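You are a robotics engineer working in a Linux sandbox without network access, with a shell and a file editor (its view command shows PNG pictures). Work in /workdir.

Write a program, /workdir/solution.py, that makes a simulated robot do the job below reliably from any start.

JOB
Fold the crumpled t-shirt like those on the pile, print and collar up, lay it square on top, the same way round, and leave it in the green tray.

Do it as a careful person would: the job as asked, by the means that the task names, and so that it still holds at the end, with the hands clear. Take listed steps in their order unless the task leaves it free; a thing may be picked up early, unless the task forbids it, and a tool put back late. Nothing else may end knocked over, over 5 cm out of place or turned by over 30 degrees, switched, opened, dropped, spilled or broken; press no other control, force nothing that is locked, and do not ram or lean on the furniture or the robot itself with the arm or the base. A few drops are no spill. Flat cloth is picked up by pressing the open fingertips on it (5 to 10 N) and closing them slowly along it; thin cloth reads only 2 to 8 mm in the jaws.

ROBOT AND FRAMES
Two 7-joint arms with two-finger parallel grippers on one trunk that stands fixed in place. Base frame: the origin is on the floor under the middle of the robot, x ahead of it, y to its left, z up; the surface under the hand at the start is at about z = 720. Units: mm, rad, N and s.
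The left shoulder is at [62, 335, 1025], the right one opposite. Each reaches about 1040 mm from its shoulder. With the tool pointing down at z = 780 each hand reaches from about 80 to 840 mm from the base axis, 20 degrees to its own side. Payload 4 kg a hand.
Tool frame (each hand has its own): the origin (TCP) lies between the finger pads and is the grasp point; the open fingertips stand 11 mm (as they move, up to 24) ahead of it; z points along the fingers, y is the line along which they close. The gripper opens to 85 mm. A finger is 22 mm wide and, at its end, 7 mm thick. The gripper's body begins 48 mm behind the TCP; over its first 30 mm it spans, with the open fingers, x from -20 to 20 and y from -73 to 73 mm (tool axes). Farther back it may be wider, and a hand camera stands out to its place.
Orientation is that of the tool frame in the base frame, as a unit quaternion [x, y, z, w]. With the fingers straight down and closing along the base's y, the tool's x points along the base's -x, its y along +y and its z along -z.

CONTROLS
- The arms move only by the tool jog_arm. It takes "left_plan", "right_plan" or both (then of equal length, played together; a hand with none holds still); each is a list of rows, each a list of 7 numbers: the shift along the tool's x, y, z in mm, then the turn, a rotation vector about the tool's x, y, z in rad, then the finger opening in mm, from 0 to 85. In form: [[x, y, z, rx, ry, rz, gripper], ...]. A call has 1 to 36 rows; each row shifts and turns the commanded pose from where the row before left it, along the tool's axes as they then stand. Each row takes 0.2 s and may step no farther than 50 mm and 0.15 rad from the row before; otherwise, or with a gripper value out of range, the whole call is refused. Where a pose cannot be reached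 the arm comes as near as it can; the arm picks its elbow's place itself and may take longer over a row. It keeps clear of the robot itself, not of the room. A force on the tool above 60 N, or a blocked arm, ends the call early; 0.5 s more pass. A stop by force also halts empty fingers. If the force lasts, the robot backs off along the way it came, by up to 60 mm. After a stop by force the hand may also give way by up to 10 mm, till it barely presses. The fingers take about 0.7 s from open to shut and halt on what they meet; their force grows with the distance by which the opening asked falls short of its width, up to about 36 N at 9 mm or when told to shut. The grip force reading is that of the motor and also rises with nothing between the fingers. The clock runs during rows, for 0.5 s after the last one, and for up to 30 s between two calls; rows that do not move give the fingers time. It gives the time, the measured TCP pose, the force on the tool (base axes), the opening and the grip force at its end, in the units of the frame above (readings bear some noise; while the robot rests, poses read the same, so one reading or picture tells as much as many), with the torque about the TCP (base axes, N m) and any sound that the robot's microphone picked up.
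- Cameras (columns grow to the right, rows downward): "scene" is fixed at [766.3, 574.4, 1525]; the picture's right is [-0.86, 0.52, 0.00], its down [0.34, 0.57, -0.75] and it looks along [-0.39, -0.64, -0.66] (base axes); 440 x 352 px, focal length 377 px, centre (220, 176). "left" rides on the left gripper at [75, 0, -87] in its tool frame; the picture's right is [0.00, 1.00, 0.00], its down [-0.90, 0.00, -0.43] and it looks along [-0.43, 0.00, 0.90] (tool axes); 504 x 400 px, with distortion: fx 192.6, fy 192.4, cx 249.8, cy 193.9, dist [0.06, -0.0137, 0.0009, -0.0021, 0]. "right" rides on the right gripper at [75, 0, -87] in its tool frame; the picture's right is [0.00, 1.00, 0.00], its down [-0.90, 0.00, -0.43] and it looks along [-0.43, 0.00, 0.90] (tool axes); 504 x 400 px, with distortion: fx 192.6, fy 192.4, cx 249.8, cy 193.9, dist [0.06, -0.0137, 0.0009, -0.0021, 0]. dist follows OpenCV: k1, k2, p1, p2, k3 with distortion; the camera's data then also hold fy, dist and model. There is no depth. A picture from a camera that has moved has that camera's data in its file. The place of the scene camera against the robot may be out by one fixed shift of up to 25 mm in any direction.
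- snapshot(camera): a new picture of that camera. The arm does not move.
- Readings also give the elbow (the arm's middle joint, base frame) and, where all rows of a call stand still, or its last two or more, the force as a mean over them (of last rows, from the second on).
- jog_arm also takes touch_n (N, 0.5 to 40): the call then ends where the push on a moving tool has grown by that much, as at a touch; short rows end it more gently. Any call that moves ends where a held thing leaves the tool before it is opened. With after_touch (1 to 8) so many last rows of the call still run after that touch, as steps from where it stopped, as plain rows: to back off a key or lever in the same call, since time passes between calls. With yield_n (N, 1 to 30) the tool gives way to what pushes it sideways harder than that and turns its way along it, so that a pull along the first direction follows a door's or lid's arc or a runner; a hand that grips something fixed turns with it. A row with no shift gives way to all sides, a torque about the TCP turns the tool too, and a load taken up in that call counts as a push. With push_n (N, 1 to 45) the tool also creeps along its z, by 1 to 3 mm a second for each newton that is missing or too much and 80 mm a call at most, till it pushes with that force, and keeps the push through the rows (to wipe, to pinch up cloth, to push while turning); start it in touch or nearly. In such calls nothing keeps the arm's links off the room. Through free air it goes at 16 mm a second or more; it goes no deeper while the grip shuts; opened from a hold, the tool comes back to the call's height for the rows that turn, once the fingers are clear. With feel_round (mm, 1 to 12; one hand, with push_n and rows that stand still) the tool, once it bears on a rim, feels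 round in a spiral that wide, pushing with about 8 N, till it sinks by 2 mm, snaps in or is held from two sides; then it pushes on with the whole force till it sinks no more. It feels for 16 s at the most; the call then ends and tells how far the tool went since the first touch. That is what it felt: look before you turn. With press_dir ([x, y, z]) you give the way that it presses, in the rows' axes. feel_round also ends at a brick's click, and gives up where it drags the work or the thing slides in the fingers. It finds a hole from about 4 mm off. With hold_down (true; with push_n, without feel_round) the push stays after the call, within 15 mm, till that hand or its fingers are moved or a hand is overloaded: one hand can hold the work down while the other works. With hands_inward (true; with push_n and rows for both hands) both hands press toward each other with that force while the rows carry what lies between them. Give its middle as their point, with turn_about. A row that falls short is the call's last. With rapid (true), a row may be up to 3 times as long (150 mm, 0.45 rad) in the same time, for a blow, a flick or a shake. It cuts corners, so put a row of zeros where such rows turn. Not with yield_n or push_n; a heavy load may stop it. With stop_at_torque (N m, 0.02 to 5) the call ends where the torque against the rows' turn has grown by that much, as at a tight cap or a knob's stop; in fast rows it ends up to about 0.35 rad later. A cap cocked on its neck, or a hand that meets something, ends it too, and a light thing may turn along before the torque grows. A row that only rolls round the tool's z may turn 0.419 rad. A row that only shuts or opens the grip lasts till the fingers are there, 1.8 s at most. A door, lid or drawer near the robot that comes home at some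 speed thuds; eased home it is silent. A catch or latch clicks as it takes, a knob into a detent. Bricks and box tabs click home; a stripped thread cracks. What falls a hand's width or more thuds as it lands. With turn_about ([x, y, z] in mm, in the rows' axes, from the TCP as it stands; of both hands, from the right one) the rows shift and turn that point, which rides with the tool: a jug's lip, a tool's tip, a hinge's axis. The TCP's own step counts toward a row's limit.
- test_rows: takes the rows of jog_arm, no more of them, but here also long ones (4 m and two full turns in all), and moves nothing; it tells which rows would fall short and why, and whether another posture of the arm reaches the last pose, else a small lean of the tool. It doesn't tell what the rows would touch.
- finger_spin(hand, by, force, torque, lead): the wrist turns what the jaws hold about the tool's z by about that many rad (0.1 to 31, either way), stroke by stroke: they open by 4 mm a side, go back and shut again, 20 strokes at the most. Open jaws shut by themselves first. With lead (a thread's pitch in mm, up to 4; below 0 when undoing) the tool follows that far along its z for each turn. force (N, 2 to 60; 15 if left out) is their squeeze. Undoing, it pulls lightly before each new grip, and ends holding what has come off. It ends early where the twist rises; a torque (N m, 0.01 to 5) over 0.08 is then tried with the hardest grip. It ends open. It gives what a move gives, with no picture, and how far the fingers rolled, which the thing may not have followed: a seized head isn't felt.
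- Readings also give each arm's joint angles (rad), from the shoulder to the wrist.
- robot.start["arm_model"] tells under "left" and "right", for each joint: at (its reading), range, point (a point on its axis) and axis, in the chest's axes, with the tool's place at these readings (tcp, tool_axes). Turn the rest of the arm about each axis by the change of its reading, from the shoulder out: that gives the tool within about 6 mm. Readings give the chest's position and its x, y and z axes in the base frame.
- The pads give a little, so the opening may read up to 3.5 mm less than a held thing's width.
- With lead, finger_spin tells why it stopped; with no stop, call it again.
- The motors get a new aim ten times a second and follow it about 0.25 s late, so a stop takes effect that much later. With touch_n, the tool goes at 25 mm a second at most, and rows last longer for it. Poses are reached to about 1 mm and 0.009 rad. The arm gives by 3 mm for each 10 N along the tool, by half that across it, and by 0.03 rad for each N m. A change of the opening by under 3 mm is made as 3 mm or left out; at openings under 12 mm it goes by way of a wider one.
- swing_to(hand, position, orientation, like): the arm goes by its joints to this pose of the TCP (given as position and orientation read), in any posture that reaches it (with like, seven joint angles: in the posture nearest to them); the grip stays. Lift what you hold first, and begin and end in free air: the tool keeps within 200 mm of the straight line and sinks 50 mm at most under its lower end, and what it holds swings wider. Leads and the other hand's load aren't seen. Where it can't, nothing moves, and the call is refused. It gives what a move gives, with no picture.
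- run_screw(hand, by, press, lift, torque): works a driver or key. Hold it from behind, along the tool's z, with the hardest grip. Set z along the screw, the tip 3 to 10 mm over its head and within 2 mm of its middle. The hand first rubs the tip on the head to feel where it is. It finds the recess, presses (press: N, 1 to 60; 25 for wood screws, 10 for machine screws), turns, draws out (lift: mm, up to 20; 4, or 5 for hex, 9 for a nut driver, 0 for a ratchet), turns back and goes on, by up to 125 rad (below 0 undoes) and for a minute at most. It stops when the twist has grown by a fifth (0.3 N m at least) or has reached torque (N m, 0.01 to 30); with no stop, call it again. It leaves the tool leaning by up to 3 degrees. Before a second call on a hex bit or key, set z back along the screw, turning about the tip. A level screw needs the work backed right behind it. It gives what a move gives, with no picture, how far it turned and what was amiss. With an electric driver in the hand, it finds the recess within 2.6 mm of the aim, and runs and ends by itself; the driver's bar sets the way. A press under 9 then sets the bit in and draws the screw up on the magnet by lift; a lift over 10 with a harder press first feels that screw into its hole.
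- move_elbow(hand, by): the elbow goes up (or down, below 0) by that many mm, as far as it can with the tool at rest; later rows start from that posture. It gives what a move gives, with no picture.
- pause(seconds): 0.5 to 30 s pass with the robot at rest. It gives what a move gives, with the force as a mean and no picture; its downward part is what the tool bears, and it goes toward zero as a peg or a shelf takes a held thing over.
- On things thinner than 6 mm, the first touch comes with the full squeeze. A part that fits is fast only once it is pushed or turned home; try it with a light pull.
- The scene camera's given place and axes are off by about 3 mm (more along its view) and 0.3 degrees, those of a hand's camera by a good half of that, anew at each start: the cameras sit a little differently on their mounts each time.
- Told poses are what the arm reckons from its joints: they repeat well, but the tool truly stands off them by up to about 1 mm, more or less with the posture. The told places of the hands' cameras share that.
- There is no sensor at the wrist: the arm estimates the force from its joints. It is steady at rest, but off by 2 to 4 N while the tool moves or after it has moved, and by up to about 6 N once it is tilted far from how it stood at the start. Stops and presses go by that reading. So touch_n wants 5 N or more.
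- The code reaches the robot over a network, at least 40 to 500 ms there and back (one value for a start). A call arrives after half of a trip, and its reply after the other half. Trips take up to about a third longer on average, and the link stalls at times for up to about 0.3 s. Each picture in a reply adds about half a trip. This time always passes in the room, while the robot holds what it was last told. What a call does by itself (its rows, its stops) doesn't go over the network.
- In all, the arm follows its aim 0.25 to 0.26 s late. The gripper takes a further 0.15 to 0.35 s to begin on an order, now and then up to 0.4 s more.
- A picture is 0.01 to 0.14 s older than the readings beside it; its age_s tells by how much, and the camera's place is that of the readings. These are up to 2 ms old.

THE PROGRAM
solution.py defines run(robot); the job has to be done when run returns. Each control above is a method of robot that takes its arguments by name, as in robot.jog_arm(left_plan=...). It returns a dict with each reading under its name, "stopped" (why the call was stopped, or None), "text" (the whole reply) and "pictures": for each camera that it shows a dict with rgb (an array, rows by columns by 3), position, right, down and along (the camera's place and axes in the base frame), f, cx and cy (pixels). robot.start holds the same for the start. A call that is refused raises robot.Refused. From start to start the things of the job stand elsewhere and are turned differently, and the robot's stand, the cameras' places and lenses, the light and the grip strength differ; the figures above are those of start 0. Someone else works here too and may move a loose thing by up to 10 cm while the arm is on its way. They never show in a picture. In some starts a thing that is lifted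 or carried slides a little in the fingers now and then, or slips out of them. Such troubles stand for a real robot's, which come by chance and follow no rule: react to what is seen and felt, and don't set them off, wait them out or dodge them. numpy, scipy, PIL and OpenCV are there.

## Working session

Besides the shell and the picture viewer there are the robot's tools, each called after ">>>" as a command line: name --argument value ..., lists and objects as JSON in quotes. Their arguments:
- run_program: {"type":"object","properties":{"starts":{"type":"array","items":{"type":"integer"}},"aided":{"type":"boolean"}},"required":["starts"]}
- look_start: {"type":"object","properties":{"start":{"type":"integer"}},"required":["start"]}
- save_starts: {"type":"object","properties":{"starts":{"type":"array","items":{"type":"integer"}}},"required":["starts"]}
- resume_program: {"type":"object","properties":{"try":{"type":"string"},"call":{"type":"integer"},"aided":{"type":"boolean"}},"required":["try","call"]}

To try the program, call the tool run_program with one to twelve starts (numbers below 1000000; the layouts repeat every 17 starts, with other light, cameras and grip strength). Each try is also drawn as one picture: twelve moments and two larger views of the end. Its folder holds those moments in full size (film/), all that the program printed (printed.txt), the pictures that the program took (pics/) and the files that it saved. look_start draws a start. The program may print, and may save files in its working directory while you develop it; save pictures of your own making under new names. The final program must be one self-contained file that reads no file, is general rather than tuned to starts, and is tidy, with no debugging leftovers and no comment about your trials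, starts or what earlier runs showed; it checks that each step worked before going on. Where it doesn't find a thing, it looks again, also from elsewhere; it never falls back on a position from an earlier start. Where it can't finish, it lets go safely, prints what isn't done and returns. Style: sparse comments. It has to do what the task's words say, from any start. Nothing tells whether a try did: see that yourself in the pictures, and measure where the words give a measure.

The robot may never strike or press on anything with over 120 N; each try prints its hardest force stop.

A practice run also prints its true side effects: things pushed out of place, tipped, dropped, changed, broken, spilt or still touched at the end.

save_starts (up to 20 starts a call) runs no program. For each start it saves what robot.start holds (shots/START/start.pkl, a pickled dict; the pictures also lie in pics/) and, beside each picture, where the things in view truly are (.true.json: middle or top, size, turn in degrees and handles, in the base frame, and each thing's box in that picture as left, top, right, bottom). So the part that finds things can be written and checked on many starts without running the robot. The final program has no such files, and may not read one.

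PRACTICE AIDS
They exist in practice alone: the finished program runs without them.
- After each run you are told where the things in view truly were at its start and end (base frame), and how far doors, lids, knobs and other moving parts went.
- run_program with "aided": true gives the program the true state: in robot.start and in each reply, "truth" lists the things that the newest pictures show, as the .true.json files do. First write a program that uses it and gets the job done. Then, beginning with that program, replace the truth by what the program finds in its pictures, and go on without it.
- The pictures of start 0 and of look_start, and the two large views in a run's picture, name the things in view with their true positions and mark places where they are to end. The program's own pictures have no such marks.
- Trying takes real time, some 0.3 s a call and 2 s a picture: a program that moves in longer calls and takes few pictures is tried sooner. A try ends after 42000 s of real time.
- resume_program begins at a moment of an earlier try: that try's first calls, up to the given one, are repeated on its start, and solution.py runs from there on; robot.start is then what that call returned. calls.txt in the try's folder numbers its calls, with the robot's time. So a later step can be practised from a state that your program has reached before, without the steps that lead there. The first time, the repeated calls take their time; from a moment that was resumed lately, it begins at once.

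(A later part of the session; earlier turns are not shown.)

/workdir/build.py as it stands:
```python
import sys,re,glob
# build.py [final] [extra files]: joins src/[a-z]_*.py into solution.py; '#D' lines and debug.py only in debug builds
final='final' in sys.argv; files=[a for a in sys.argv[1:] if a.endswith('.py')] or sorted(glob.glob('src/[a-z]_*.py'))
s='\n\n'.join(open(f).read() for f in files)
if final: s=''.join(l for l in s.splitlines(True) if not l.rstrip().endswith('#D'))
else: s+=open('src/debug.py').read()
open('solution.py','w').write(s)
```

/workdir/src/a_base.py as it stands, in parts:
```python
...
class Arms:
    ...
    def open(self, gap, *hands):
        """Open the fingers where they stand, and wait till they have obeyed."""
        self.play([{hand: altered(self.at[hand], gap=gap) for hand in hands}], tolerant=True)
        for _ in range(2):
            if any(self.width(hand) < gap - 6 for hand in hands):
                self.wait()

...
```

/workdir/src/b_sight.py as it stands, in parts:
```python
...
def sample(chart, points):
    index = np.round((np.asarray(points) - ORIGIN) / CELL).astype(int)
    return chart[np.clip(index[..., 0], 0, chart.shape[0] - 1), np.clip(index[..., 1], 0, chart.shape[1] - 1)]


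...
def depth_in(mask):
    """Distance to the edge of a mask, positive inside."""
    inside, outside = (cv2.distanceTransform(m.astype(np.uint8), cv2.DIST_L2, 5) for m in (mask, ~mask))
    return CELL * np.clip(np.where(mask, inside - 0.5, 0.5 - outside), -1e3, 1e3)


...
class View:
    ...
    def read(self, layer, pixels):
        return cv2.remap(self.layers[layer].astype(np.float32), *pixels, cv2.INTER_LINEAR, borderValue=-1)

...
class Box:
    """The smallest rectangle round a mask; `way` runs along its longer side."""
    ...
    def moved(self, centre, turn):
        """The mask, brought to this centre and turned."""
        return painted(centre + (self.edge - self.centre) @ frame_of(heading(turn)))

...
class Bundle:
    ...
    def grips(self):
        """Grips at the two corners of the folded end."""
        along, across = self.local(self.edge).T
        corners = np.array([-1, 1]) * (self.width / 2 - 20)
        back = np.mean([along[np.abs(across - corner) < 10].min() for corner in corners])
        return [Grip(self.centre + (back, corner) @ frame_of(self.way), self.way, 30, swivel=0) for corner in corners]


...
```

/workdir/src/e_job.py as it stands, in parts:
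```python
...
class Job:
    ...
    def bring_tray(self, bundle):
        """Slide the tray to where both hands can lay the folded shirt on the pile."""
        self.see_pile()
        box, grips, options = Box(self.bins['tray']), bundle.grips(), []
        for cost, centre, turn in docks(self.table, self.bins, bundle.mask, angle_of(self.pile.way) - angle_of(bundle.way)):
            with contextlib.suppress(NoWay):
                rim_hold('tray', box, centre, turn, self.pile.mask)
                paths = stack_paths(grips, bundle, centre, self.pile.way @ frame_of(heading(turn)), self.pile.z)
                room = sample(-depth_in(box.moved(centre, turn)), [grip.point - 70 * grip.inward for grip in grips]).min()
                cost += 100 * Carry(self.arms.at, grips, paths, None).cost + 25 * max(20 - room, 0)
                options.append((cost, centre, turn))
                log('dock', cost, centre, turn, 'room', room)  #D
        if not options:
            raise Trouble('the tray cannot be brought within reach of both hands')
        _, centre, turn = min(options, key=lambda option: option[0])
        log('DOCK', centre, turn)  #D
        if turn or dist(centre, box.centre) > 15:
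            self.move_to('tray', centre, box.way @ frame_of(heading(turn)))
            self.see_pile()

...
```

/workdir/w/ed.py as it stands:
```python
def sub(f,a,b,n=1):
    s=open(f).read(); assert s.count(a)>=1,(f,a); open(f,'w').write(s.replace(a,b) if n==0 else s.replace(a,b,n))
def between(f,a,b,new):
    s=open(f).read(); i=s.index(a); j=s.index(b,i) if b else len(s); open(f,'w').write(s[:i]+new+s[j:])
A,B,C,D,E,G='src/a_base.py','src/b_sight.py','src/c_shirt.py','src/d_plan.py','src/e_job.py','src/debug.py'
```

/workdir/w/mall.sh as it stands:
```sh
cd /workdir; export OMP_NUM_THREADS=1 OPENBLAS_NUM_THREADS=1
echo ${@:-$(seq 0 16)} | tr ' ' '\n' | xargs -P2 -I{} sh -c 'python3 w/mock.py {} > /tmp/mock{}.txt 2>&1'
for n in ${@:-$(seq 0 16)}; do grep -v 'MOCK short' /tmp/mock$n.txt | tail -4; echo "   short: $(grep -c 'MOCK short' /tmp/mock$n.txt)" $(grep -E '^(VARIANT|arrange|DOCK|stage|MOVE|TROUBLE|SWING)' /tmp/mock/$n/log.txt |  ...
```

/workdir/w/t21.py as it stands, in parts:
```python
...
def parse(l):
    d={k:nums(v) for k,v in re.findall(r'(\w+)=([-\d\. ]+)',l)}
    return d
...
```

```bash
cd /workdir && python3 - <<'EOF'
exec(open('w/ed.py').read())
sub(E,"""        box, grips, options = Box(self.bins['tray']), bundle.grips(), []
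""","""        box, grips, options = Box(self.bins['tray']), bundle.grips(), []
        knuckles = [grip.point - (grip.gap + 20) * grip.inward for grip in grips]
""")
sub(E,"""room = sample(-depth_in(box.moved(centre, turn)), [grip.point - 70 * grip.inward for grip in grips]).min()""","""room = sample(-depth_in(box.moved(centre, turn)), knuckles).min()""")
EOF
sed -n '/def bring_tray/,/def check_pile/p' src/e_job.py; rm -rf /tmp/variants && python3 build.py && time PAT=600 LAX=4 bash w/mall.sh 0 10 12 14 15 16
```

```text
    def bring_tray(self, bundle):
        """Slide the tray to where both hands can lay the folded shirt on the pile."""
        self.see_pile()
        box, grips, options = Box(self.bins['tray']), bundle.grips(), []
        knuckles = [grip.point - (grip.gap + 20) * grip.inward for grip in grips]
        for cost, centre, turn in docks(self.table, self.bins, bundle.mask, angle_of(self.pile.way) - angle_of(bundle.way)):
            with contextlib.suppress(NoWay):
                rim_hold('tray', box, centre, turn, self.pile.mask)
                paths = stack_paths(grips, bundle, centre, self.pile.way @ frame_of(heading(turn)), self.pile.z)
                room = sample(-depth_in(box.moved(centre, turn)), knuckles).min()
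                cost += 100 * Carry(self.arms.at, grips, paths, None).cost + 25 * max(20 - room, 0)
                options.append((cost, centre, turn))
                log('dock', cost, centre, turn, 'room', room)  #D
        if not options:
            raise Trouble('the tray cannot be brought within reach of both hands')
        _, centre, turn = min(options, key=lambda option: option[0])
        log('DOCK', centre, turn)  #D
        if turn or dist(centre, box.centre) > 15:
            self.move_to('tray', centre, box.way @ frame_of(heading(turn)))
            self.see_pile()

    def check_pile(self):
layout 0 sim 240 real 40 cloth in pile frame [-109.  -95.] [ 86. 107.] gap 62 basket off [ 0. -0.] [ 0. -0.] MB 262
   short: 0 VARIANT {'fail': None},arrange 68 24,stage 70 200 460 0.00 -1.57 tray 0.00 0.00,tip,ends,shoulders,hem,DOCK 400 -200 -0.80,
Not done: the shirt is not folded neatly on the pile; no print shows on the folded shirt.
layout 10 sim 290 real 41 cloth in pile frame [ -91. -103.] [101. 114.] gap 76 basket off [-0. -0.] [-0. -0.] MB 219
   short: 0 VARIANT {'fail': None},arrange 126 78,stage 0.00 80 556 0.00 -1.57 tray 140 -140,tip,ends,tip,ends,hem,shoulders,DOCK 460 -220 1.25,TROUBLE no print shows on the folded shirt,
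Trying again: the shirt does not lie neatly on the pile.
layout 12 sim 491 real 95 cloth in pile frame [-116.  -98.] [110. 115.] gap 96 basket off [0. 0.] [-0.  1.] MB 245
   short: 0 VARIANT {'fail': None},arrange 85 24,stage 70 260 472 0.00 -1.57 tray 0.00 0.00,tip,ends,shoulders,DOCK 400 -200 -1.25,TROUBLE the shirt does not lie neatly on the pile,pile,tip,ends,hem,shoulders,hem,DOCK 400 -200 -1.25,
Trying again: no print shows on the folded shirt.
Not done: the shirt is not folded neatly on the pile; the shirt does not lie neatly on the pile.
layout 14 sim 514 real 93 cloth in pile frame [-113.  -93.] [ 97. 112.] gap 76 basket off [-0.  0.] [-0. -0.] MB 245
   short: 0 VARIANT {'fail': None},arrange 62 42,stage 0.00 140 460 72 -1.57 tray 0.00 0.00,tip,ends,shoulders,ends,shoulders,DOCK 440 -180 -0.40,TROUBLE no print shows on the folded shirt,pile,tip,ends,hem,hem,shoulders,DOCK 440 -180 -0.40,TROUBLE the shirt does not lie neatly on the pile,
Trying again: no print shows on the folded shirt.
layout 15 sim 481 real 88 cloth in pile frame [-117. -100.] [112. 111.] gap 96 basket off [ 0. -0.] [0. 1.] MB 247
   short: 0 VARIANT {'fail': None},arrange 140 61,stage 0.00 260 556 -48 -1.57 tray 0.00 0.00,tip,ends,shoulders,hem,DOCK 480 -220 -0.40,TROUBLE no print shows on the folded shirt,pile,tip,ends,hem,shoulders,DOCK 480 -280 -0.40,
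Trying again: the shirt does not lie neatly on the pile.
layout 16 sim 461 real 87 cloth in pile frame [ -91. -101.] [ 90. 112.] gap 73 basket off [ 0. -0.] [-0.  0.] MB 245
   short: 0 VARIANT {'fail': None},arrange 78 46,stage 0.00 230 496 24 -1.57 tray 0.00 0.00,tip,ends,shoulders,DOCK 400 -200 0.40,TROUBLE the shirt does not lie neatly on the pile,pile,tip,ends,shoulders,hem,DOCK 420 -180 0,
real	3m43.351s
user	7m13.454s
sys	0m3.330s
```

```bash
cd /workdir && python3 build.py final && python3 -c "import ast;ast.parse(open('solution.py').read())" && grep -nE '#D|[^.]log\(|log_|debug|forced|_T\b' solution.py; mkdir -p old/v10 && cp -r src solution.py old/v10/ && diff old/v9/solution.py solution.py
```

```text
470c470,471
<         centre, size, degrees = cv2.minAreaRect(outline(mask).astype(np.float32))
---
>         self.edge = outline(mask)
>         centre, size, degrees = cv2.minAreaRect(self.edge.astype(np.float32))
473a475,478
>     def moved(self, centre, turn):
>         """The mask, brought to this centre and turned."""
>         return painted(centre + (self.edge - self.centre) @ frame_of(heading(turn)))
> 
1154c1159
<         self.bins[kind] = painted(centre + (outline(self.bins[kind]) - box.centre) @ frame_of(heading(turn)))
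---
>         self.bins[kind] = box.moved(centre, turn)
1370a1376
>         knuckles = [grip.point - (grip.gap + 20) * grip.inward for grip in grips]
1375c1381,1383
<                 options.append((cost + 100 * Carry(self.arms.at, grips, paths, None).cost, centre, turn))
---
>                 room = sample(-depth_in(box.moved(centre, turn)), knuckles).min()
>                 cost += 100 * Carry(self.arms.at, grips, paths, None).cost + 25 * max(20 - room, 0)
>                 options.append((cost, centre, turn))
```

>>> run_program --starts '[182,183,184,185,186,187,188,189,190,195,197,198]'

```text
start 182: the program ran to its end; ended at 419 s after 227 calls; force stops 0; side effects: none; picture: runs/019_start182/film.png
truly, at the start (base frame, mm): shirt tray top [635.0, -622.0, 724.0], turned 148.0 degrees; yellow t-shirt middle [394.0, 139.0, 755.0], its own corners (two of the hem, then the upper outer ends) [[414.0, 40.0, 729.0], [430.0, 131.0, 725.0], [468.0, 206.0, 730.0], [300.0, 107.0, 725.0]], the middle of its top edge [366.0, 234.0, 730.0], 23% lying open; folded yellow t-shirt middle [642.0, -619.0, 754.0], turned 149.0 degrees; washing basket middle [388.0, 139.0, 742.0], turned -93.0 degrees; folded yellow t-shirt middle [636.0, -615.0, 734.0], turned 146.0 degrees; green tray middle [635.0, -622.0, 750.0], turned 148.0 degrees
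truly, at the end (base frame, mm): yellow t-shirt middle [645.0, -616.0, 777.0], its own corners (two of the hem, then the upper outer ends) [[643.0, -716.0, 773.0], [554.0, -667.0, 775.0], [631.0, -616.0, 770.0], [697.0, -609.0, 773.0]], the middle of its top edge [607.0, -703.0, 772.0], 29% lying open; folded yellow t-shirt middle [641.0, -629.0, 754.0], turned 148.0 degrees; washing basket middle [388.0, 140.0, 742.0], turned -93.0 degrees; folded yellow t-shirt middle [636.0, -625.0, 734.0], turned 146.0 degrees; green tray middle [634.0, -632.0, 750.0], turned 147.0 degrees

start 183: the program ran to its end; ended at 386 s after 228 calls; force stops 0; side effects: none; picture: runs/019_start183/film.png
truly, at the start (base frame, mm): shirt tray top [661.0, -395.0, 724.0], turned -67.0 degrees; yellow t-shirt middle [656.0, 257.0, 755.0], its own corners (two of the hem, then the upper outer ends) [[638.0, 157.0, 729.0], [686.0, 237.0, 725.0], [749.0, 291.0, 730.0], [557.0, 263.0, 725.0]], the middle of its top edge [665.0, 355.0, 730.0], 22% lying open; washing basket middle [650.0, 259.0, 742.0], turned -115.0 degrees; folded yellow t-shirt middle [654.0, -393.0, 754.0], turned -66.0 degrees; folded yellow t-shirt middle [661.0, -394.0, 734.0], turned -69.0 degrees; green tray middle [661.0, -395.0, 750.0], turned -67.0 degrees
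truly, at the end (base frame, mm): yellow t-shirt middle [651.0, -407.0, 779.0], its own corners (two of the hem, then the upper outer ends) [[711.0, -326.0, 770.0], [744.0, -409.0, 772.0], [686.0, -475.0, 774.0], [662.0, -389.0, 783.0]], the middle of its top edge [731.0, -364.0, 766.0], 28% lying open; folded yellow t-shirt middle [655.0, -395.0, 754.0], turned -66.0 degrees; folded yellow t-shirt middle [662.0, -395.0, 734.0], turned -68.0 degrees; green tray middle [663.0, -396.0, 750.0], turned -67.0 degrees; washing basket middle [650.0, 259.0, 742.0], turned -114.0 degrees

start 184: the program ran to its end; ended at 311 s after 224 calls; force stops 0; side effects: none; picture: runs/019_start184/film.png
truly, at the start (base frame, mm): shirt tray top [555.0, -369.0, 724.0], turned 10.0 degrees; yellow t-shirt middle [454.0, 343.0, 755.0], its own corners (two of the hem, then the upper outer ends) [[463.0, 242.0, 729.0], [489.0, 331.0, 725.0], [535.0, 401.0, 730.0], [357.0, 322.0, 725.0]], the middle of its top edge [436.0, 440.0, 730.0], 23% lying open; folded yellow t-shirt middle [552.0, -376.0, 754.0], turned 11.0 degrees; folded yellow t-shirt middle [554.0, -369.0, 734.0], turned 8.0 degrees; green tray middle [555.0, -369.0, 750.0], turned 10.0 degrees; washing basket middle [447.0, 343.0, 742.0], turned -99.0 degrees
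truly, at the end (base frame, mm): yellow t-shirt middle [552.0, -380.0, 777.0], its own corners (two of the hem, then the upper outer ends) [[488.0, -306.0, 775.0], [570.0, -293.0, 774.0], [533.0, -371.0, 779.0], [507.0, -404.0, 773.0]], the middle of its top edge [537.0, -281.0, 770.0], 28% lying open; folded yellow t-shirt middle [554.0, -376.0, 754.0], turned 11.0 degrees; washing basket middle [448.0, 341.0, 742.0], turned -99.0 degrees; folded yellow t-shirt middle [556.0, -368.0, 734.0], turned 9.0 degrees; green tray middle [557.0, -368.0, 750.0], turned 10.0 degrees

start 185: the program ran to its end; ended at 333 s after 221 calls; force stops 0; side effects: none; picture: runs/019_start185/film.png
truly, at the start (base frame, mm): shirt tray top [656.0, -745.0, 724.0], turned 99.0 degrees; yellow t-shirt middle [525.0, 125.0, 755.0], its own corners (two of the hem, then the upper outer ends) [[513.0, 24.0, 729.0], [557.0, 106.0, 725.0], [616.0, 165.0, 730.0], [426.0, 124.0, 725.0]], the middle of its top edge [528.0, 224.0, 730.0], 23% lying open; washing basket middle [519.0, 127.0, 742.0], turned -111.0 degrees; folded yellow t-shirt middle [663.0, -748.0, 754.0], turned 101.0 degrees; folded yellow t-shirt middle [656.0, -746.0, 734.0], turned 98.0 degrees; green tray middle [656.0, -745.0, 750.0], turned 99.0 degrees
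truly, at the end (base frame, mm): yellow t-shirt middle [671.0, -744.0, 779.0], its own corners (two of the hem, then the upper outer ends) [[582.0, -791.0, 772.0], [567.0, -731.0, 781.0], [686.0, -706.0, 773.0], [683.0, -765.0, 773.0]], the middle of its top edge [578.0, -757.0, 780.0], 27% lying open; washing basket middle [517.0, 126.0, 742.0], turned -111.0 degrees

start 186: the program ran to its end; ended at 554 s after 358 calls; force stops 0; side effects: none; picture: runs/019_start186/film.png
truly, at the start (base frame, mm): shirt tray top [616.0, -455.0, 724.0], turned -22.0 degrees; yellow t-shirt middle [500.0, 209.0, 755.0], its own corners (two of the hem, then the upper outer ends) [[527.0, 112.0, 729.0], [536.0, 204.0, 725.0], [569.0, 281.0, 730.0], [408.0, 171.0, 725.0]], the middle of its top edge [465.0, 302.0, 730.0], 23% lying open; folded yellow t-shirt middle [610.0, -460.0, 754.0], turned -21.0 degrees; folded yellow t-shirt middle [618.0, -461.0, 734.0], turned -23.0 degrees; green tray middle [616.0, -455.0, 750.0], turned -22.0 degrees; washing basket middle [493.0, 208.0, 742.0], turned -89.0 degrees
truly, at the end (base frame, mm): yellow t-shirt middle [611.0, -475.0, 778.0], its own corners (two of the hem, then the upper outer ends) [[617.0, -380.0, 779.0], [677.0, -419.0, 775.0], [652.0, -468.0, 773.0], [596.0, -449.0, 769.0]], the middle of its top edge [639.0, -384.0, 776.0], 28% lying open; folded yellow t-shirt middle [608.0, -468.0, 754.0], turned -21.0 degrees; folded yellow t-shirt middle [617.0, -469.0, 734.0], turned -24.0 degrees; green tray middle [615.0, -461.0, 750.0], turned -22.0 degrees; washing basket middle [495.0, 210.0, 742.0], turned -90.0 degrees
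Trying again: a move was stopped in row 3 (right hand): the held thing left the tool; the commanded pose is now the measured one.

start 187: the program ran to its end; ended at 287 s after 199 calls; force stops 0; side effects: none; picture: runs/019_start187/film.png
truly, at the start (base frame, mm): shirt tray top [645.0, -444.0, 724.0], turned 38.0 degrees; yellow t-shirt middle [432.0, 206.0, 755.0], its own corners (two of the hem, then the upper outer ends) [[421.0, 106.0, 729.0], [464.0, 188.0, 725.0], [523.0, 247.0, 730.0], [333.0, 205.0, 725.0]], the middle of its top edge [435.0, 305.0, 730.0], 22% lying open; folded yellow t-shirt middle [646.0, -452.0, 754.0], turned 39.0 degrees; folded yellow t-shirt middle [654.0, -445.0, 734.0], turned 37.0 degrees; green tray middle [645.0, -444.0, 750.0], turned 38.0 degrees; washing basket middle [426.0, 208.0, 742.0], turned -111.0 degrees
truly, at the end (base frame, mm): yellow t-shirt middle [654.0, -453.0, 778.0], its own corners (two of the hem, then the upper outer ends) [[564.0, -407.0, 774.0], [631.0, -361.0, 774.0], [670.0, -446.0, 770.0], [635.0, -481.0, 778.0]], the middle of its top edge [588.0, -383.0, 772.0], 29% lying open; folded yellow t-shirt middle [649.0, -450.0, 754.0], turned 40.0 degrees; folded yellow t-shirt middle [656.0, -443.0, 734.0], turned 37.0 degrees; green tray middle [648.0, -442.0, 750.0], turned 38.0 degrees; washing basket middle [427.0, 208.0, 742.0], turned -110.0 degrees

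start 188: the program ran to its end; ended at 1034 s after 503 calls; force stops 0; side effects: none; picture: runs/019_start188/film.png
truly, at the start (base frame, mm): shirt tray top [728.0, -159.0, 724.0], turned 79.0 degrees; yellow t-shirt middle [376.0, 440.0, 755.0], its own corners (two of the hem, then the upper outer ends) [[383.0, 339.0, 729.0], [411.0, 428.0, 725.0], [458.0, 497.0, 730.0], [279.0, 421.0, 725.0]], the middle of its top edge [361.0, 538.0, 730.0], 23% lying open; washing basket middle [370.0, 441.0, 742.0], turned -100.0 degrees; folded yellow t-shirt middle [734.0, -165.0, 754.0], turned 80.0 degrees; folded yellow t-shirt middle [731.0, -157.0, 734.0], turned 78.0 degrees; green tray middle [728.0, -159.0, 750.0], turned 79.0 degrees
truly, at the end (base frame, mm): shirt tray top [728.0, -160.0, 724.0], turned 79.0 degrees; yellow t-shirt middle [746.0, -165.0, 778.0], its own corners (two of the hem, then the upper outer ends) [[645.0, -180.0, 776.0], [656.0, -118.0, 773.0], [778.0, -151.0, 786.0], [757.0, -181.0, 769.0]], the middle of its top edge [653.0, -148.0, 772.0], 27% lying open; washing basket middle [370.0, 441.0, 742.0], turned -100.0 degrees
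Trying again: the shirt does not lie neatly on the pile.
Trying again: a move was stopped in row 14 (right hand): the held thing left the tool; the commanded pose is now the measured one.

start 189: the program ran to its end; ended at 384 s after 224 calls; force stops 0; side effects: none; picture: runs/019_start189/film.png
truly, at the start (base frame, mm): shirt tray top [669.0, -712.0, 724.0], turned 41.0 degrees; yellow t-shirt middle [433.0, -100.0, 755.0], its own corners (two of the hem, then the upper outer ends) [[425.0, -200.0, 729.0], [465.0, -117.0, 725.0], [522.0, -56.0, 730.0], [334.0, -104.0, 725.0]], the middle of its top edge [432.0, -1.0, 730.0], 23% lying open; washing basket middle [427.0, -98.0, 742.0], turned -109.0 degrees; folded yellow t-shirt middle [671.0, -720.0, 754.0], turned 42.0 degrees; folded yellow t-shirt middle [680.0, -714.0, 734.0], turned 40.0 degrees; green tray middle [669.0, -712.0, 750.0], turned 41.0 degrees
truly, at the end (base frame, mm): shirt tray top [672.0, -715.0, 724.0], turned 41.0 degrees; yellow t-shirt middle [683.0, -719.0, 778.0], its own corners (two of the hem, then the upper outer ends) [[597.0, -676.0, 774.0], [659.0, -627.0, 774.0], [672.0, -710.0, 770.0], [612.0, -748.0, 783.0]], the middle of its top edge [626.0, -648.0, 772.0], 28% lying open

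start 190: the program ran to its end; ended at 416 s after 267 calls; force stops 0; side effects: none; picture: runs/019_start190/film.png
truly, at the start (base frame, mm): shirt tray top [613.0, 201.0, 724.0], turned 155.0 degrees; yellow t-shirt middle [404.0, 549.0, 755.0], its own corners (two of the hem, then the upper outer ends) [[431.0, 452.0, 729.0], [440.0, 544.0, 725.0], [473.0, 621.0, 730.0], [312.0, 512.0, 725.0]], the middle of its top edge [369.0, 642.0, 730.0], 22% lying open; washing basket middle [397.0, 549.0, 742.0], turned -89.0 degrees; folded yellow t-shirt middle [620.0, 205.0, 754.0], turned 156.0 degrees; folded yellow t-shirt middle [611.0, 207.0, 734.0], turned 154.0 degrees; green tray middle [613.0, 201.0, 750.0], turned 155.0 degrees
truly, at the end (base frame, mm): yellow t-shirt middle [621.0, 218.0, 779.0], its own corners (two of the hem, then the upper outer ends) [[622.0, 126.0, 774.0], [565.0, 148.0, 766.0], [595.0, 253.0, 773.0], [613.0, 191.0, 779.0]], the middle of its top edge [575.0, 134.0, 767.0], 27% lying open; washing basket middle [399.0, 552.0, 742.0], turned -90.0 degrees; folded yellow t-shirt middle [622.0, 207.0, 754.0], turned 156.0 degrees; folded yellow t-shirt middle [613.0, 208.0, 734.0], turned 154.0 degrees; green tray middle [615.0, 203.0, 750.0], turned 155.0 degrees

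start 195: the program ran to its end; ended at 364 s after 245 calls; force stops 0; side effects: none; picture: runs/019_start195/film.png
truly, at the start (base frame, mm): shirt tray top [553.0, -288.0, 724.0], turned -66.0 degrees; yellow t-shirt middle [440.0, 339.0, 755.0], its own corners (two of the hem, then the upper outer ends) [[472.0, 244.0, 729.0], [476.0, 336.0, 725.0], [504.0, 415.0, 730.0], [350.0, 297.0, 725.0]], the middle of its top edge [400.0, 430.0, 730.0], 23% lying open; folded yellow t-shirt middle [545.0, -287.0, 754.0], turned -64.0 degrees; folded yellow t-shirt middle [552.0, -288.0, 734.0], turned -67.0 degrees; green tray middle [553.0, -288.0, 750.0], turned -66.0 degrees; washing basket middle [433.0, 338.0, 742.0], turned -86.0 degrees
truly, at the end (base frame, mm): yellow t-shirt middle [536.0, -293.0, 778.0], its own corners (two of the hem, then the upper outer ends) [[592.0, -211.0, 774.0], [624.0, -269.0, 774.0], [541.0, -291.0, 769.0], [484.0, -279.0, 774.0]], the middle of its top edge [623.0, -251.0, 774.0], 28% lying open; folded yellow t-shirt middle [544.0, -286.0, 754.0], turned -64.0 degrees; washing basket middle [432.0, 339.0, 742.0], turned -86.0 degrees; folded yellow t-shirt middle [552.0, -287.0, 734.0], turned -67.0 degrees; green tray middle [552.0, -287.0, 750.0], turned -66.0 degrees

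start 197: the program ran to its end; ended at 732 s after 484 calls; force stops 0; side effects: none; picture: runs/019_start197/film.png
truly, at the start (base frame, mm): shirt tray top [546.0, -276.0, 724.0], turned -81.0 degrees; yellow t-shirt middle [508.0, 373.0, 755.0], its own corners (two of the hem, then the upper outer ends) [[554.0, 283.0, 729.0], [545.0, 376.0, 725.0], [562.0, 457.0, 730.0], [426.0, 318.0, 725.0]], the middle of its top edge [456.0, 458.0, 730.0], 23% lying open; folded yellow t-shirt middle [539.0, -273.0, 754.0], turned -79.0 degrees; folded yellow t-shirt middle [546.0, -275.0, 734.0], turned -82.0 degrees; green tray middle [546.0, -276.0, 750.0], turned -81.0 degrees; washing basket middle [502.0, 372.0, 742.0], turned -78.0 degrees
truly, at the end (base frame, mm): yellow t-shirt middle [534.0, -280.0, 777.0], its own corners (two of the hem, then the upper outer ends) [[612.0, -236.0, 775.0], [625.0, -306.0, 775.0], [551.0, -240.0, 780.0], [561.0, -280.0, 769.0]], the middle of its top edge [625.0, -259.0, 770.0], 28% lying open; washing basket middle [501.0, 373.0, 742.0], turned -77.0 degrees; folded yellow t-shirt middle [538.0, -277.0, 754.0], turned -79.0 degrees; folded yellow t-shirt middle [545.0, -279.0, 734.0], turned -81.0 degrees; green tray middle [546.0, -276.0, 750.0], turned -80.0 degrees
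Trying again: the shirt does not lie neatly on the pile.

start 198: the program ran to its end; ended at 298 s after 198 calls; force stops 0; side effects: none; picture: runs/019_start198/film.png
truly, at the start (base frame, mm): shirt tray top [501.0, -169.0, 724.0], turned -63.0 degrees; yellow t-shirt middle [429.0, 493.0, 755.0], its own corners (two of the hem, then the upper outer ends) [[425.0, 392.0, 729.0], [462.0, 478.0, 725.0], [517.0, 541.0, 730.0], [330.0, 485.0, 725.0]], the middle of its top edge [424.0, 592.0, 730.0], 22% lying open; washing basket middle [423.0, 495.0, 742.0], turned -107.0 degrees; folded yellow t-shirt middle [493.0, -169.0, 754.0], turned -61.0 degrees; folded yellow t-shirt middle [500.0, -171.0, 734.0], turned -64.0 degrees; green tray middle [501.0, -169.0, 750.0], turned -63.0 degrees
truly, at the end (base frame, mm): shirt tray top [502.0, -169.0, 724.0], turned -62.0 degrees; yellow t-shirt middle [493.0, -168.0, 779.0], its own corners (two of the hem, then the upper outer ends) [[544.0, -95.0, 774.0], [583.0, -155.0, 774.0], [498.0, -205.0, 778.0], [517.0, -146.0, 772.0]], the middle of its top edge [576.0, -123.0, 769.0], 28% lying open; washing basket middle [423.0, 495.0, 742.0], turned -107.0 degrees; folded yellow t-shirt middle [494.0, -168.0, 754.0], turned -61.0 degrees; folded yellow t-shirt middle [501.0, -171.0, 734.0], turned -63.0 degrees; green tray middle [502.0, -169.0, 750.0], turned -62.0 degrees
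```

```bash
cd /workdir && cmp solution.py old/v10/solution.py && echo "solution.py = v10"
python3 w/t40.py w/o1.png 019_start182:641,-629,148 019_start183:655,-395,-66 019_start184:554,-376,11 019_start185:663,-748,101 019_start186:608,-468,-21 019_start187:649,-450,40 019_start188:734,-166,80 019_start189:674,-723,42 019_start190:622,207,156 019_start195:544,-286,-64 019_start197:538,-277,-79 019_start198:494,-168,-61
```

```text
solution.py = v10
019_start182 extent 195 x 191 edges vs pile: fold +1 collar -5 right +5 left +6 bar [9. 4.] turn 3 deg relief [774. 790. 796.] own overhang 4
019_start183 extent 195 x 186 edges vs pile: fold -2 collar -1 right +6 left +0 bar [13. -3.] turn 0 deg relief [784. 794. 800.] own overhang 4
019_start184 extent 201 x 188 edges vs pile: fold -5 collar +7 right -1 left +9 bar [16. -1.] turn 1 deg relief [784. 792. 798.] own overhang 5
019_start185 extent 191 x 184 edges vs pile: fold -1 collar -7 right +7 left -3 bar [ 1. -2.] turn 1 deg relief [780. 790. 798.] own overhang 4
019_start186 extent 199 x 192 edges vs pile: fold +1 collar -1 right +5 left +7 bar [11.  2.] turn -2 deg relief [778. 786. 792.] own overhang 5
019_start187 extent 207 x 178 edges vs pile: fold -3 collar +11 right +4 left -5 bar [16.  2.] turn -2 deg relief [780. 792. 796.] own overhang 7
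019_start188 extent 203 x 177 edges vs pile: fold +5 collar -1 right +5 left -8 bar [ 3. -1.] turn 0 deg relief [786. 798. 804.] own overhang 6
019_start189 extent 201 x 186 edges vs pile: fold -1 collar +3 right +22 left -16 bar [ 11. -16.] turn -5 deg relief [780. 790. 800.] own overhang 3
019_start190 extent 198 x 184 edges vs pile: fold +2 collar -3 right +7 left -3 bar [  9. -15.] turn -1 deg relief [788. 796. 802.] own overhang 2
019_start195 extent 196 x 187 edges vs pile: fold -1 collar -2 right +2 left +5 bar [12. -6.] turn 1 deg relief [780. 792. 800.] own overhang 5
019_start197 extent 197 x 185 edges vs pile: fold -4 collar +2 right -1 left +6 bar [14.  2.] turn -2 deg relief [782. 788. 796.] own overhang 5
019_start198 extent 198 x 197 edges vs pile: fold -6 collar +4 right +0 left +17 bar [20.  5.] turn -1 deg relief [786. 792. 800.] own overhang 4
```

View /workdir/w/o1.png

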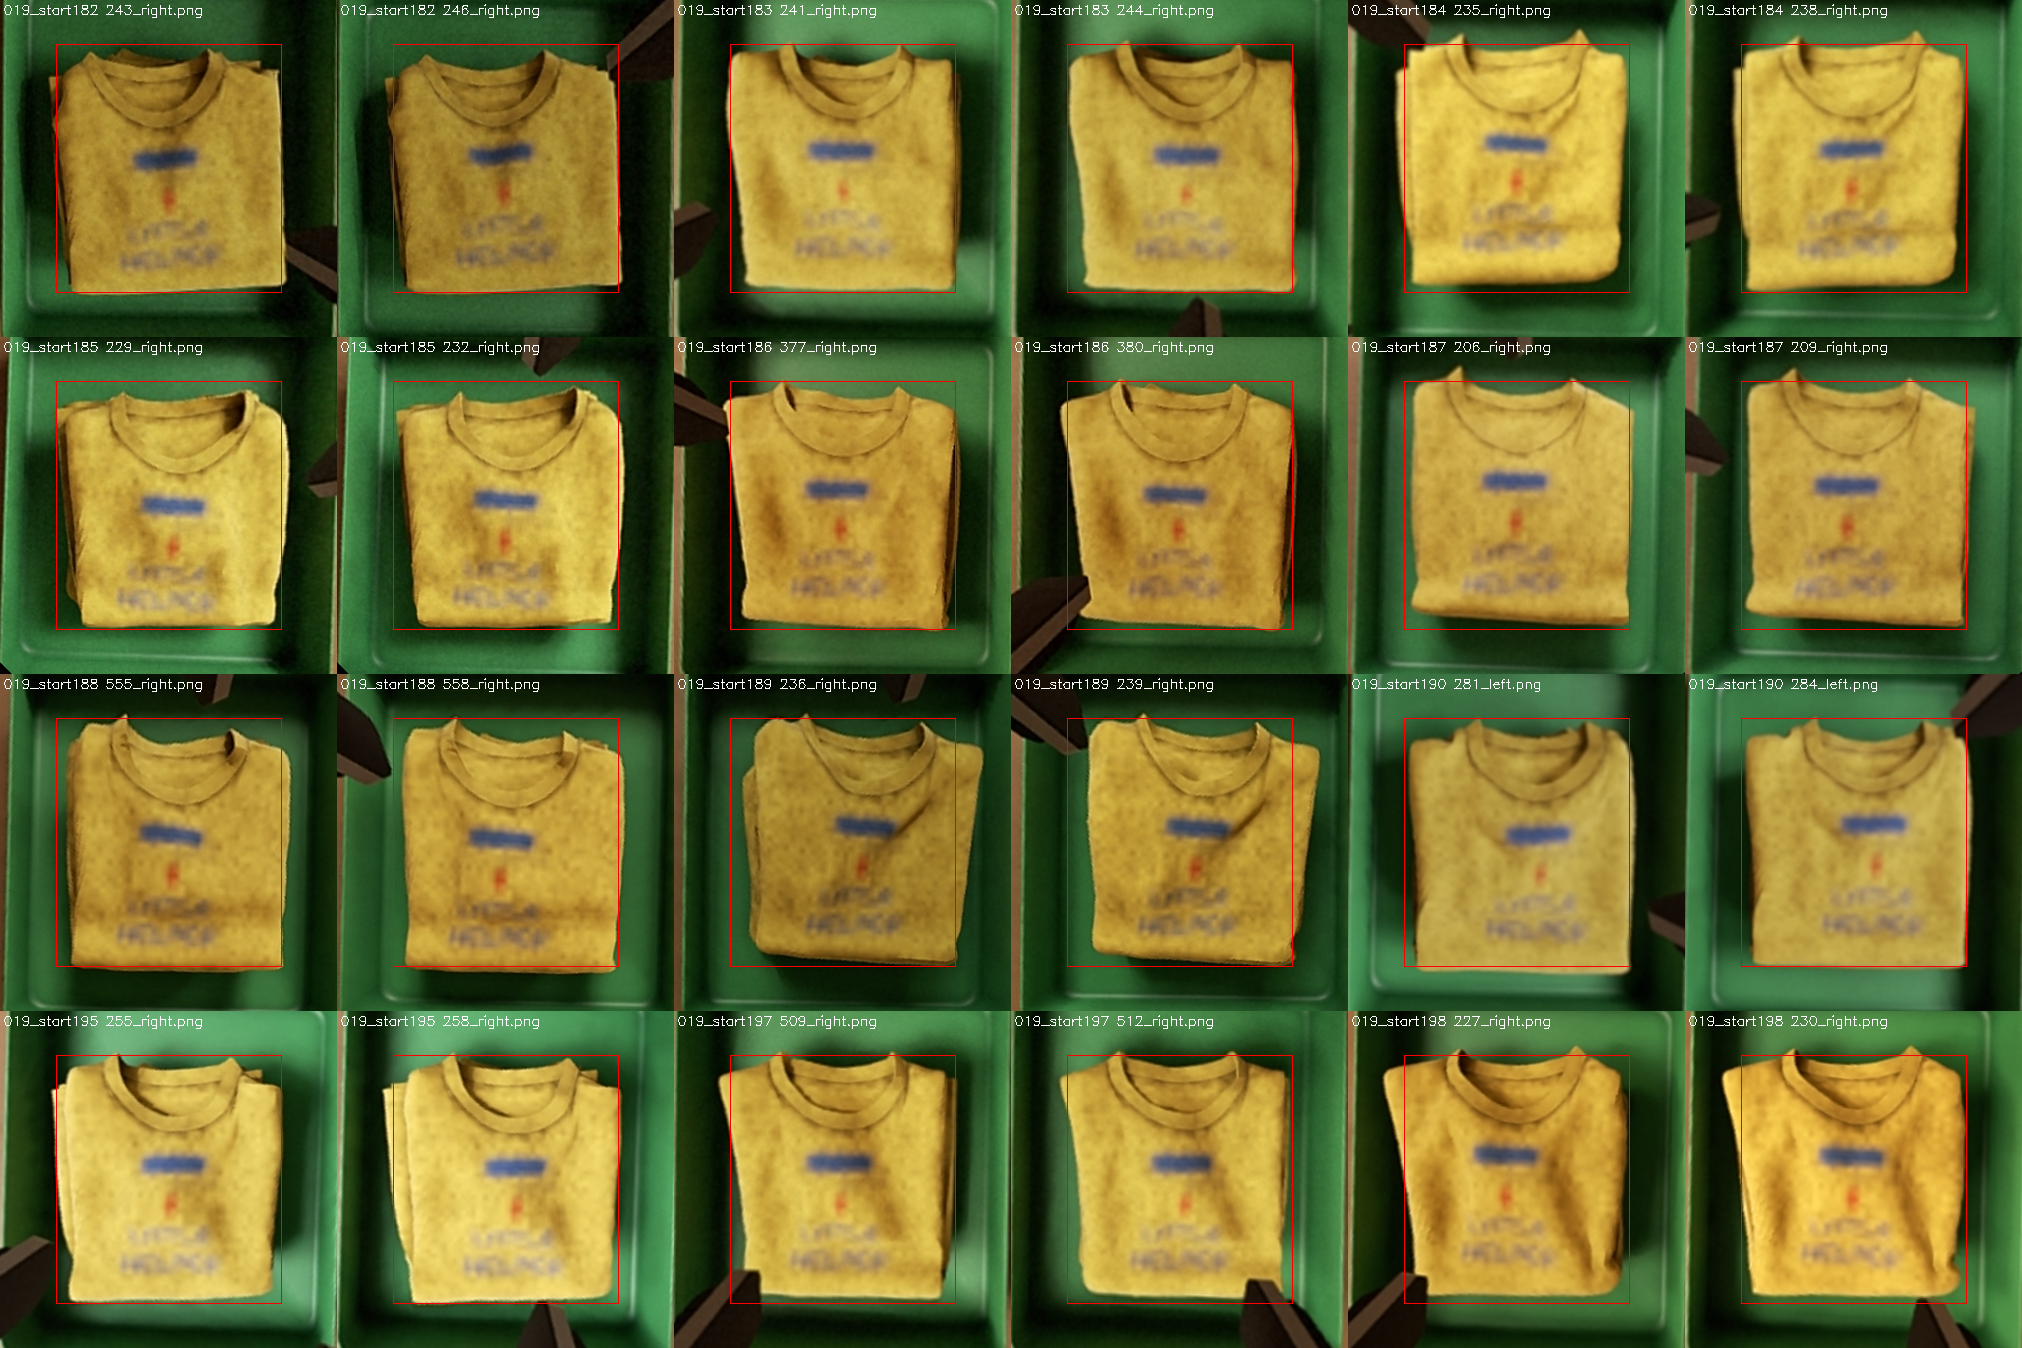

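```bash
cd /workdir && OMP_NUM_THREADS=1 python3 w/t46.py runs/019_start189 runs/019_start198 runs/019_start188 runs/019_start197 runs/019_start185 | grep -E 'start|relief'; for r in 186 188; do echo == $r; ls runs/019_start$r/pics/*.png | xargs -n1 basename | sed 's/.png//; s/_left/l/; s/_right/r/' | tr '\n' ' '; echo; done; grep -n -i -E 'stop|left the' runs/019_start186/calls.txt runs/019_start188/calls.txt | head; ls runs/019_start186 runs/019_start186/film
```

```text
019_start189
   218 z792 size [180. 174.] relief 782..802 top:   3  20   8  -9 ext [11. 11.] | low:   7  24  12  -5 ext [19. 19.] bar [  4. -11.]
019_start198
   209 z798 size [180. 180.] relief 786..802 top:  -5  -1   5  14 ext [ 0. 13.] | low:   1   4  12  22 ext [13. 26.] bar [12.  5.]
019_start188
   224 z792 size [191. 187.] relief 786..798 top:  -1  14  14  11 ext [13. 25.] | low:   1  16  17  13 ext [18. 28.] bar [-0.  9.]
   538 z800 size [182. 164.] relief 786..802 top:   1   2   2  -4 ext [ 4. -2.] | low:   7   7   9   3 ext [16. 10.] bar [-3.  4.]
019_start197
   243 z790 size [192. 186.] relief 778..802 top:  -5   1  19  23 ext [13. 23.] | low:   0   4  23  29 ext [23. 33.] bar [19.  3.]
   491 z794 size [181. 176.] relief 782..796 top:  -1   1   4  11 ext [ 3. 12.] | low:   6   6   8  16 ext [13. 22.] bar [4. 2.]
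019_start185
   211 z794 size [180. 170.] relief 780..798 top:  -2   8   0   3 ext [-2. 11.] | low:   3  11   6   6 ext [ 9. 18.] bar [-5. -2.]
== 186
000l 000r 000_scene 003l 004r 008r 011r 015l 018l 032l 035l 039l 042l 056l 057r 069l 070r 084l 085r 096l 097r 107l 108r 111l 112r 116l 117r 122l 123r 130l 131r 135l 136r 139l 140r 143l 144r 150l 151r 167r 170r 173l 174r 185l 186r 199l 200r 210l 211r 223l 224r 237l 238r 249l 250r 259l 260r 263l 264r 267l 268r 273l 274r 281l 282r 285l 286r 291l 292r 306l 307r 310r 314r 317r 320r 331r 334r 337r 340r 343l 344r 357r 360r 363r 367r 377r 380r 383l 386l 397l 400l 
== 188
000l 000r 000_scene 003l 005r 008r 012r 016l 020l 024r 028r 041r 045r 048l 052l 066l 067r 083l 084r 098l 099r 108l 109r 112l 113r 117l 118r 124l 125r 132l 133r 136l 137r 140l 141r 145l 146r 152l 153r 167l 168r 171r 174r 178r 181r 193r 197r 200r 203r 206l 207r 221r 224r 230r 233r 244r 247r 250l 251r 255l 256r 259l 260r 263l 266l 270r 273r 289l 290r 301l 302r 312l 313r 323l 324r 334l 335r 348l 349r 359l 360r 371l 372r 384l 385r 396l 397r 410l 411r 421l 422r 432l 433r 441l 442r 445l 446r 449l 450r 455l 456r 462l 463r 467l 468r 473l 474r 486l 487r 491r 494r 497r 500r 510r 513r 516r 519r 523l 524r 535r 538r 541r 544r 555r 558r 
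runs/019_start186:
calls.txt
film
film.png
pics
printed.txt
solution.py

runs/019_start186/film:
00_0s.png
01_27s.png
02_58s.png
03_85s.png
04_112s.png
05_145s.png
06_183s.png
07_228s.png
08_288s.png
09_372s.png
10_460s.png
11_554s.png
```

View /workdir/runs/019_start186/film.png

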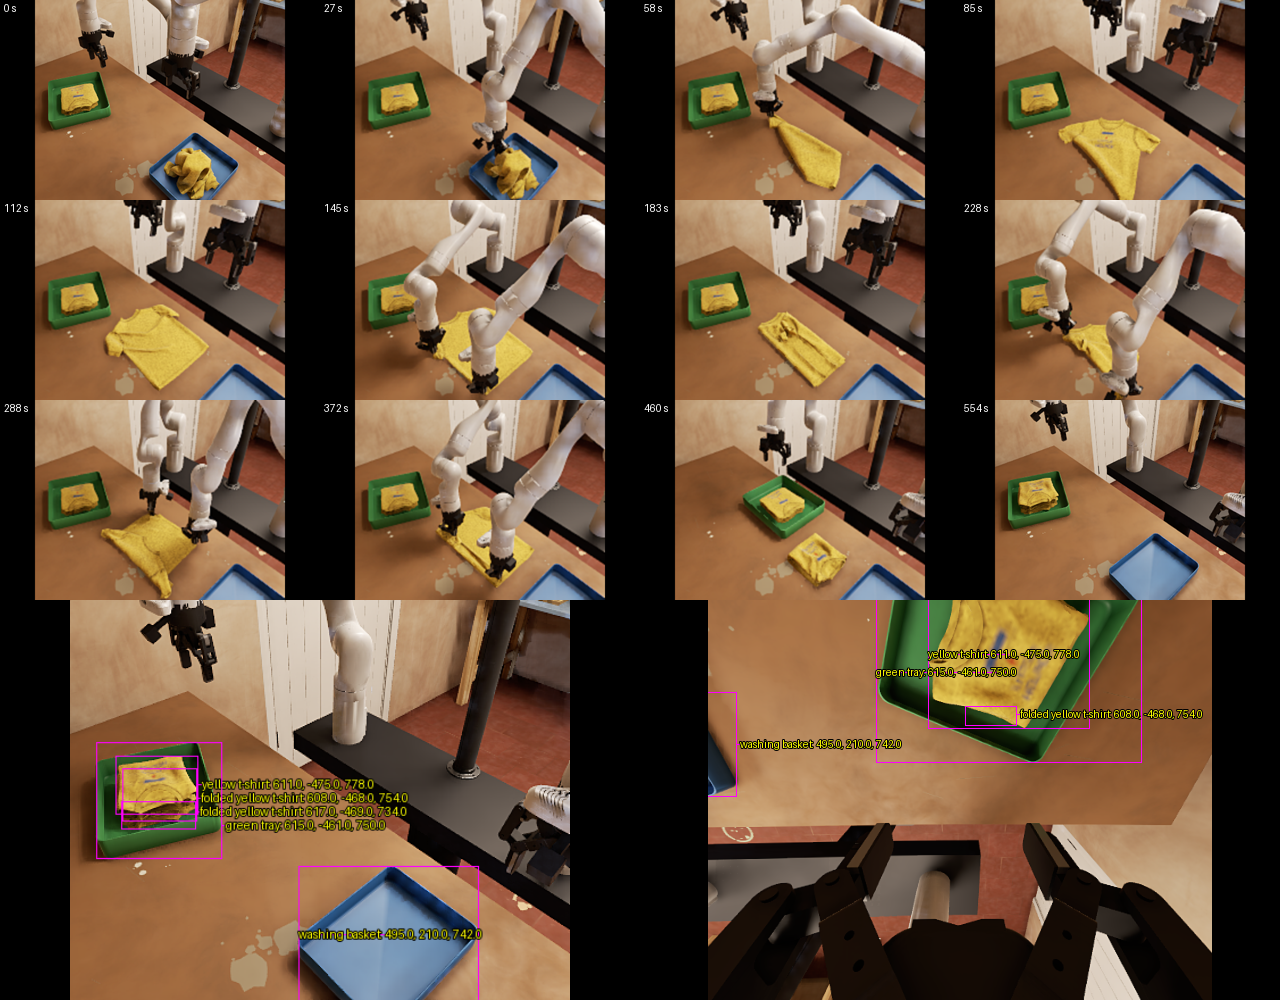

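View /workdir/runs/019_start188/film.png

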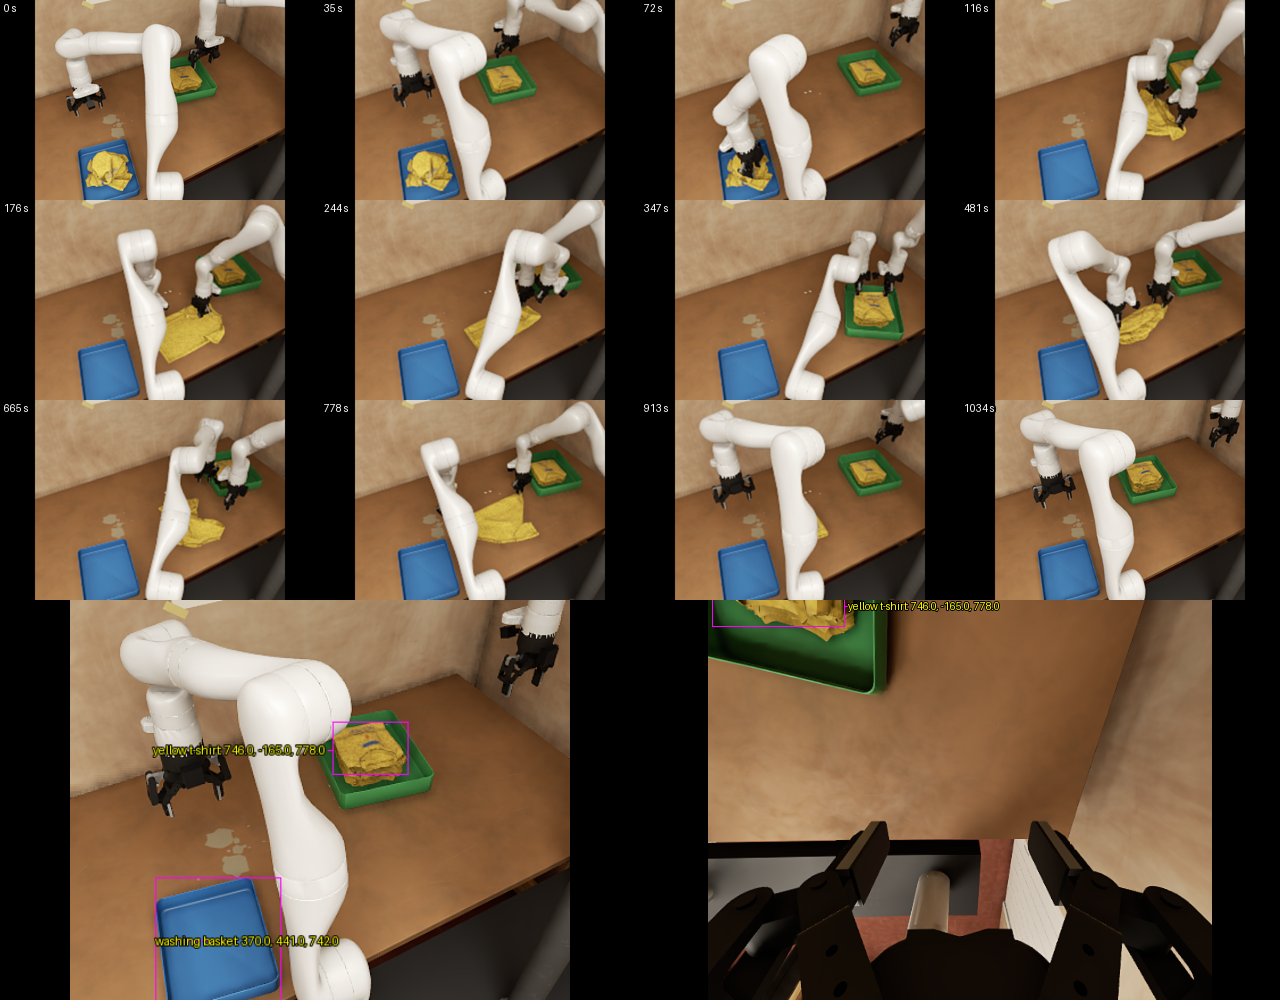

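```bash
cd /workdir && cmp solution.py runs/019_start198/solution.py && echo "same file as the one last run"; grep -nE 'open\(|truth|pickle|json|imwrite|imread|sleep|#D|debug' solution.py; echo '--- comments'; grep -n '#' solution.py; echo '--- prints'; grep -n 'print(' solution.py; python3 - <<'EOF'
import ast,re
s=open('/workdir/solution.py').read(); t=ast.parse(s)
names=[n.name for n in ast.walk(t) if isinstance(n,(ast.FunctionDef,ast.ClassDef)) and not n.name.startswith('__')]
names+=[x.id for n in t.body if isinstance(n,ast.Assign) for g in n.targets for x in ast.walk(g) if isinstance(x,ast.Name)]
print('unused:',[n for n in names if len(re.findall(r'\b%s\b'%n,s))<2])
EOF
```

```text
same file as the one last run
212:    def open(self, gap, *hands):
1116:        self.arms.open(22, *ways)
1157:        arms.open(30, hand)
--- comments
16:TIP = 24.0          # shut fingertips ahead of the TCP
17:HAND = 334.0        # shut fingertips ahead of the wrist
19:EMPTY = 1.0         # shut fingers read less than this with nothing in them
20:TWIST = 2.72        # how far the last joint may be turned
64:# ---------------------------------------------------------------- arms
65:# A pose is [x, y, z of the fingertips, yaw, lean x, lean y, opening]. The yaw is the heading of the
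66:# camera's side of the hand; the lean is the way the fingers point off the vertical, in rad.
72:FAST, CARRY = 110, 80       # mm a row
311:# ---------------------------------------------------------------- sight
312:# Pictures are turned into maps of level planes: rows along x, columns along y.
317:FAR, RIGHT = 900.0, -570.0      # nothing is moved nearer to the walls than this
398:        glare = np.clip((rgb[..., 1] - 180) / 50, 0, 1)     # overexposed yellow turns pale
570:# ---------------------------------------------------------------- the shirt's shape
571:# Shirt coordinates: from its middle toward the collar, and to the left of that.
745:# ---------------------------------------------------------------- planning
746:# A station is (pace, the held points as x, y, z, how far they have turned since the pinch).
859:    end = centre - (behind + 10) * way      # the pinch gathers up the end, and the rest hangs out longer
985:# ---------------------------------------------------------------- the job
987:PATIENCE = 1400     # s after which nothing more is begun
1000:    # ---- looking
1066:    # ---- pinching and carrying
1139:    # ---- making room
1197:    # ---- spreading
1297:    # ---- folding
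1333:        # The flap is first held short of its goal; a slanted pinch gathers a pleat and has to stop shorter still.
1370:    # ---- stacking
1419:                reserve = 350       # the shirt comes off the pile again only with time to fold it anew
--- prints
1135:        print(f'Trying again: {trouble}.')
1432:        print(f'Not done: the shirt is not folded neatly on the pile; {trouble}.')
1439:            print(f'Not done: {trouble}.')
unused: []
```

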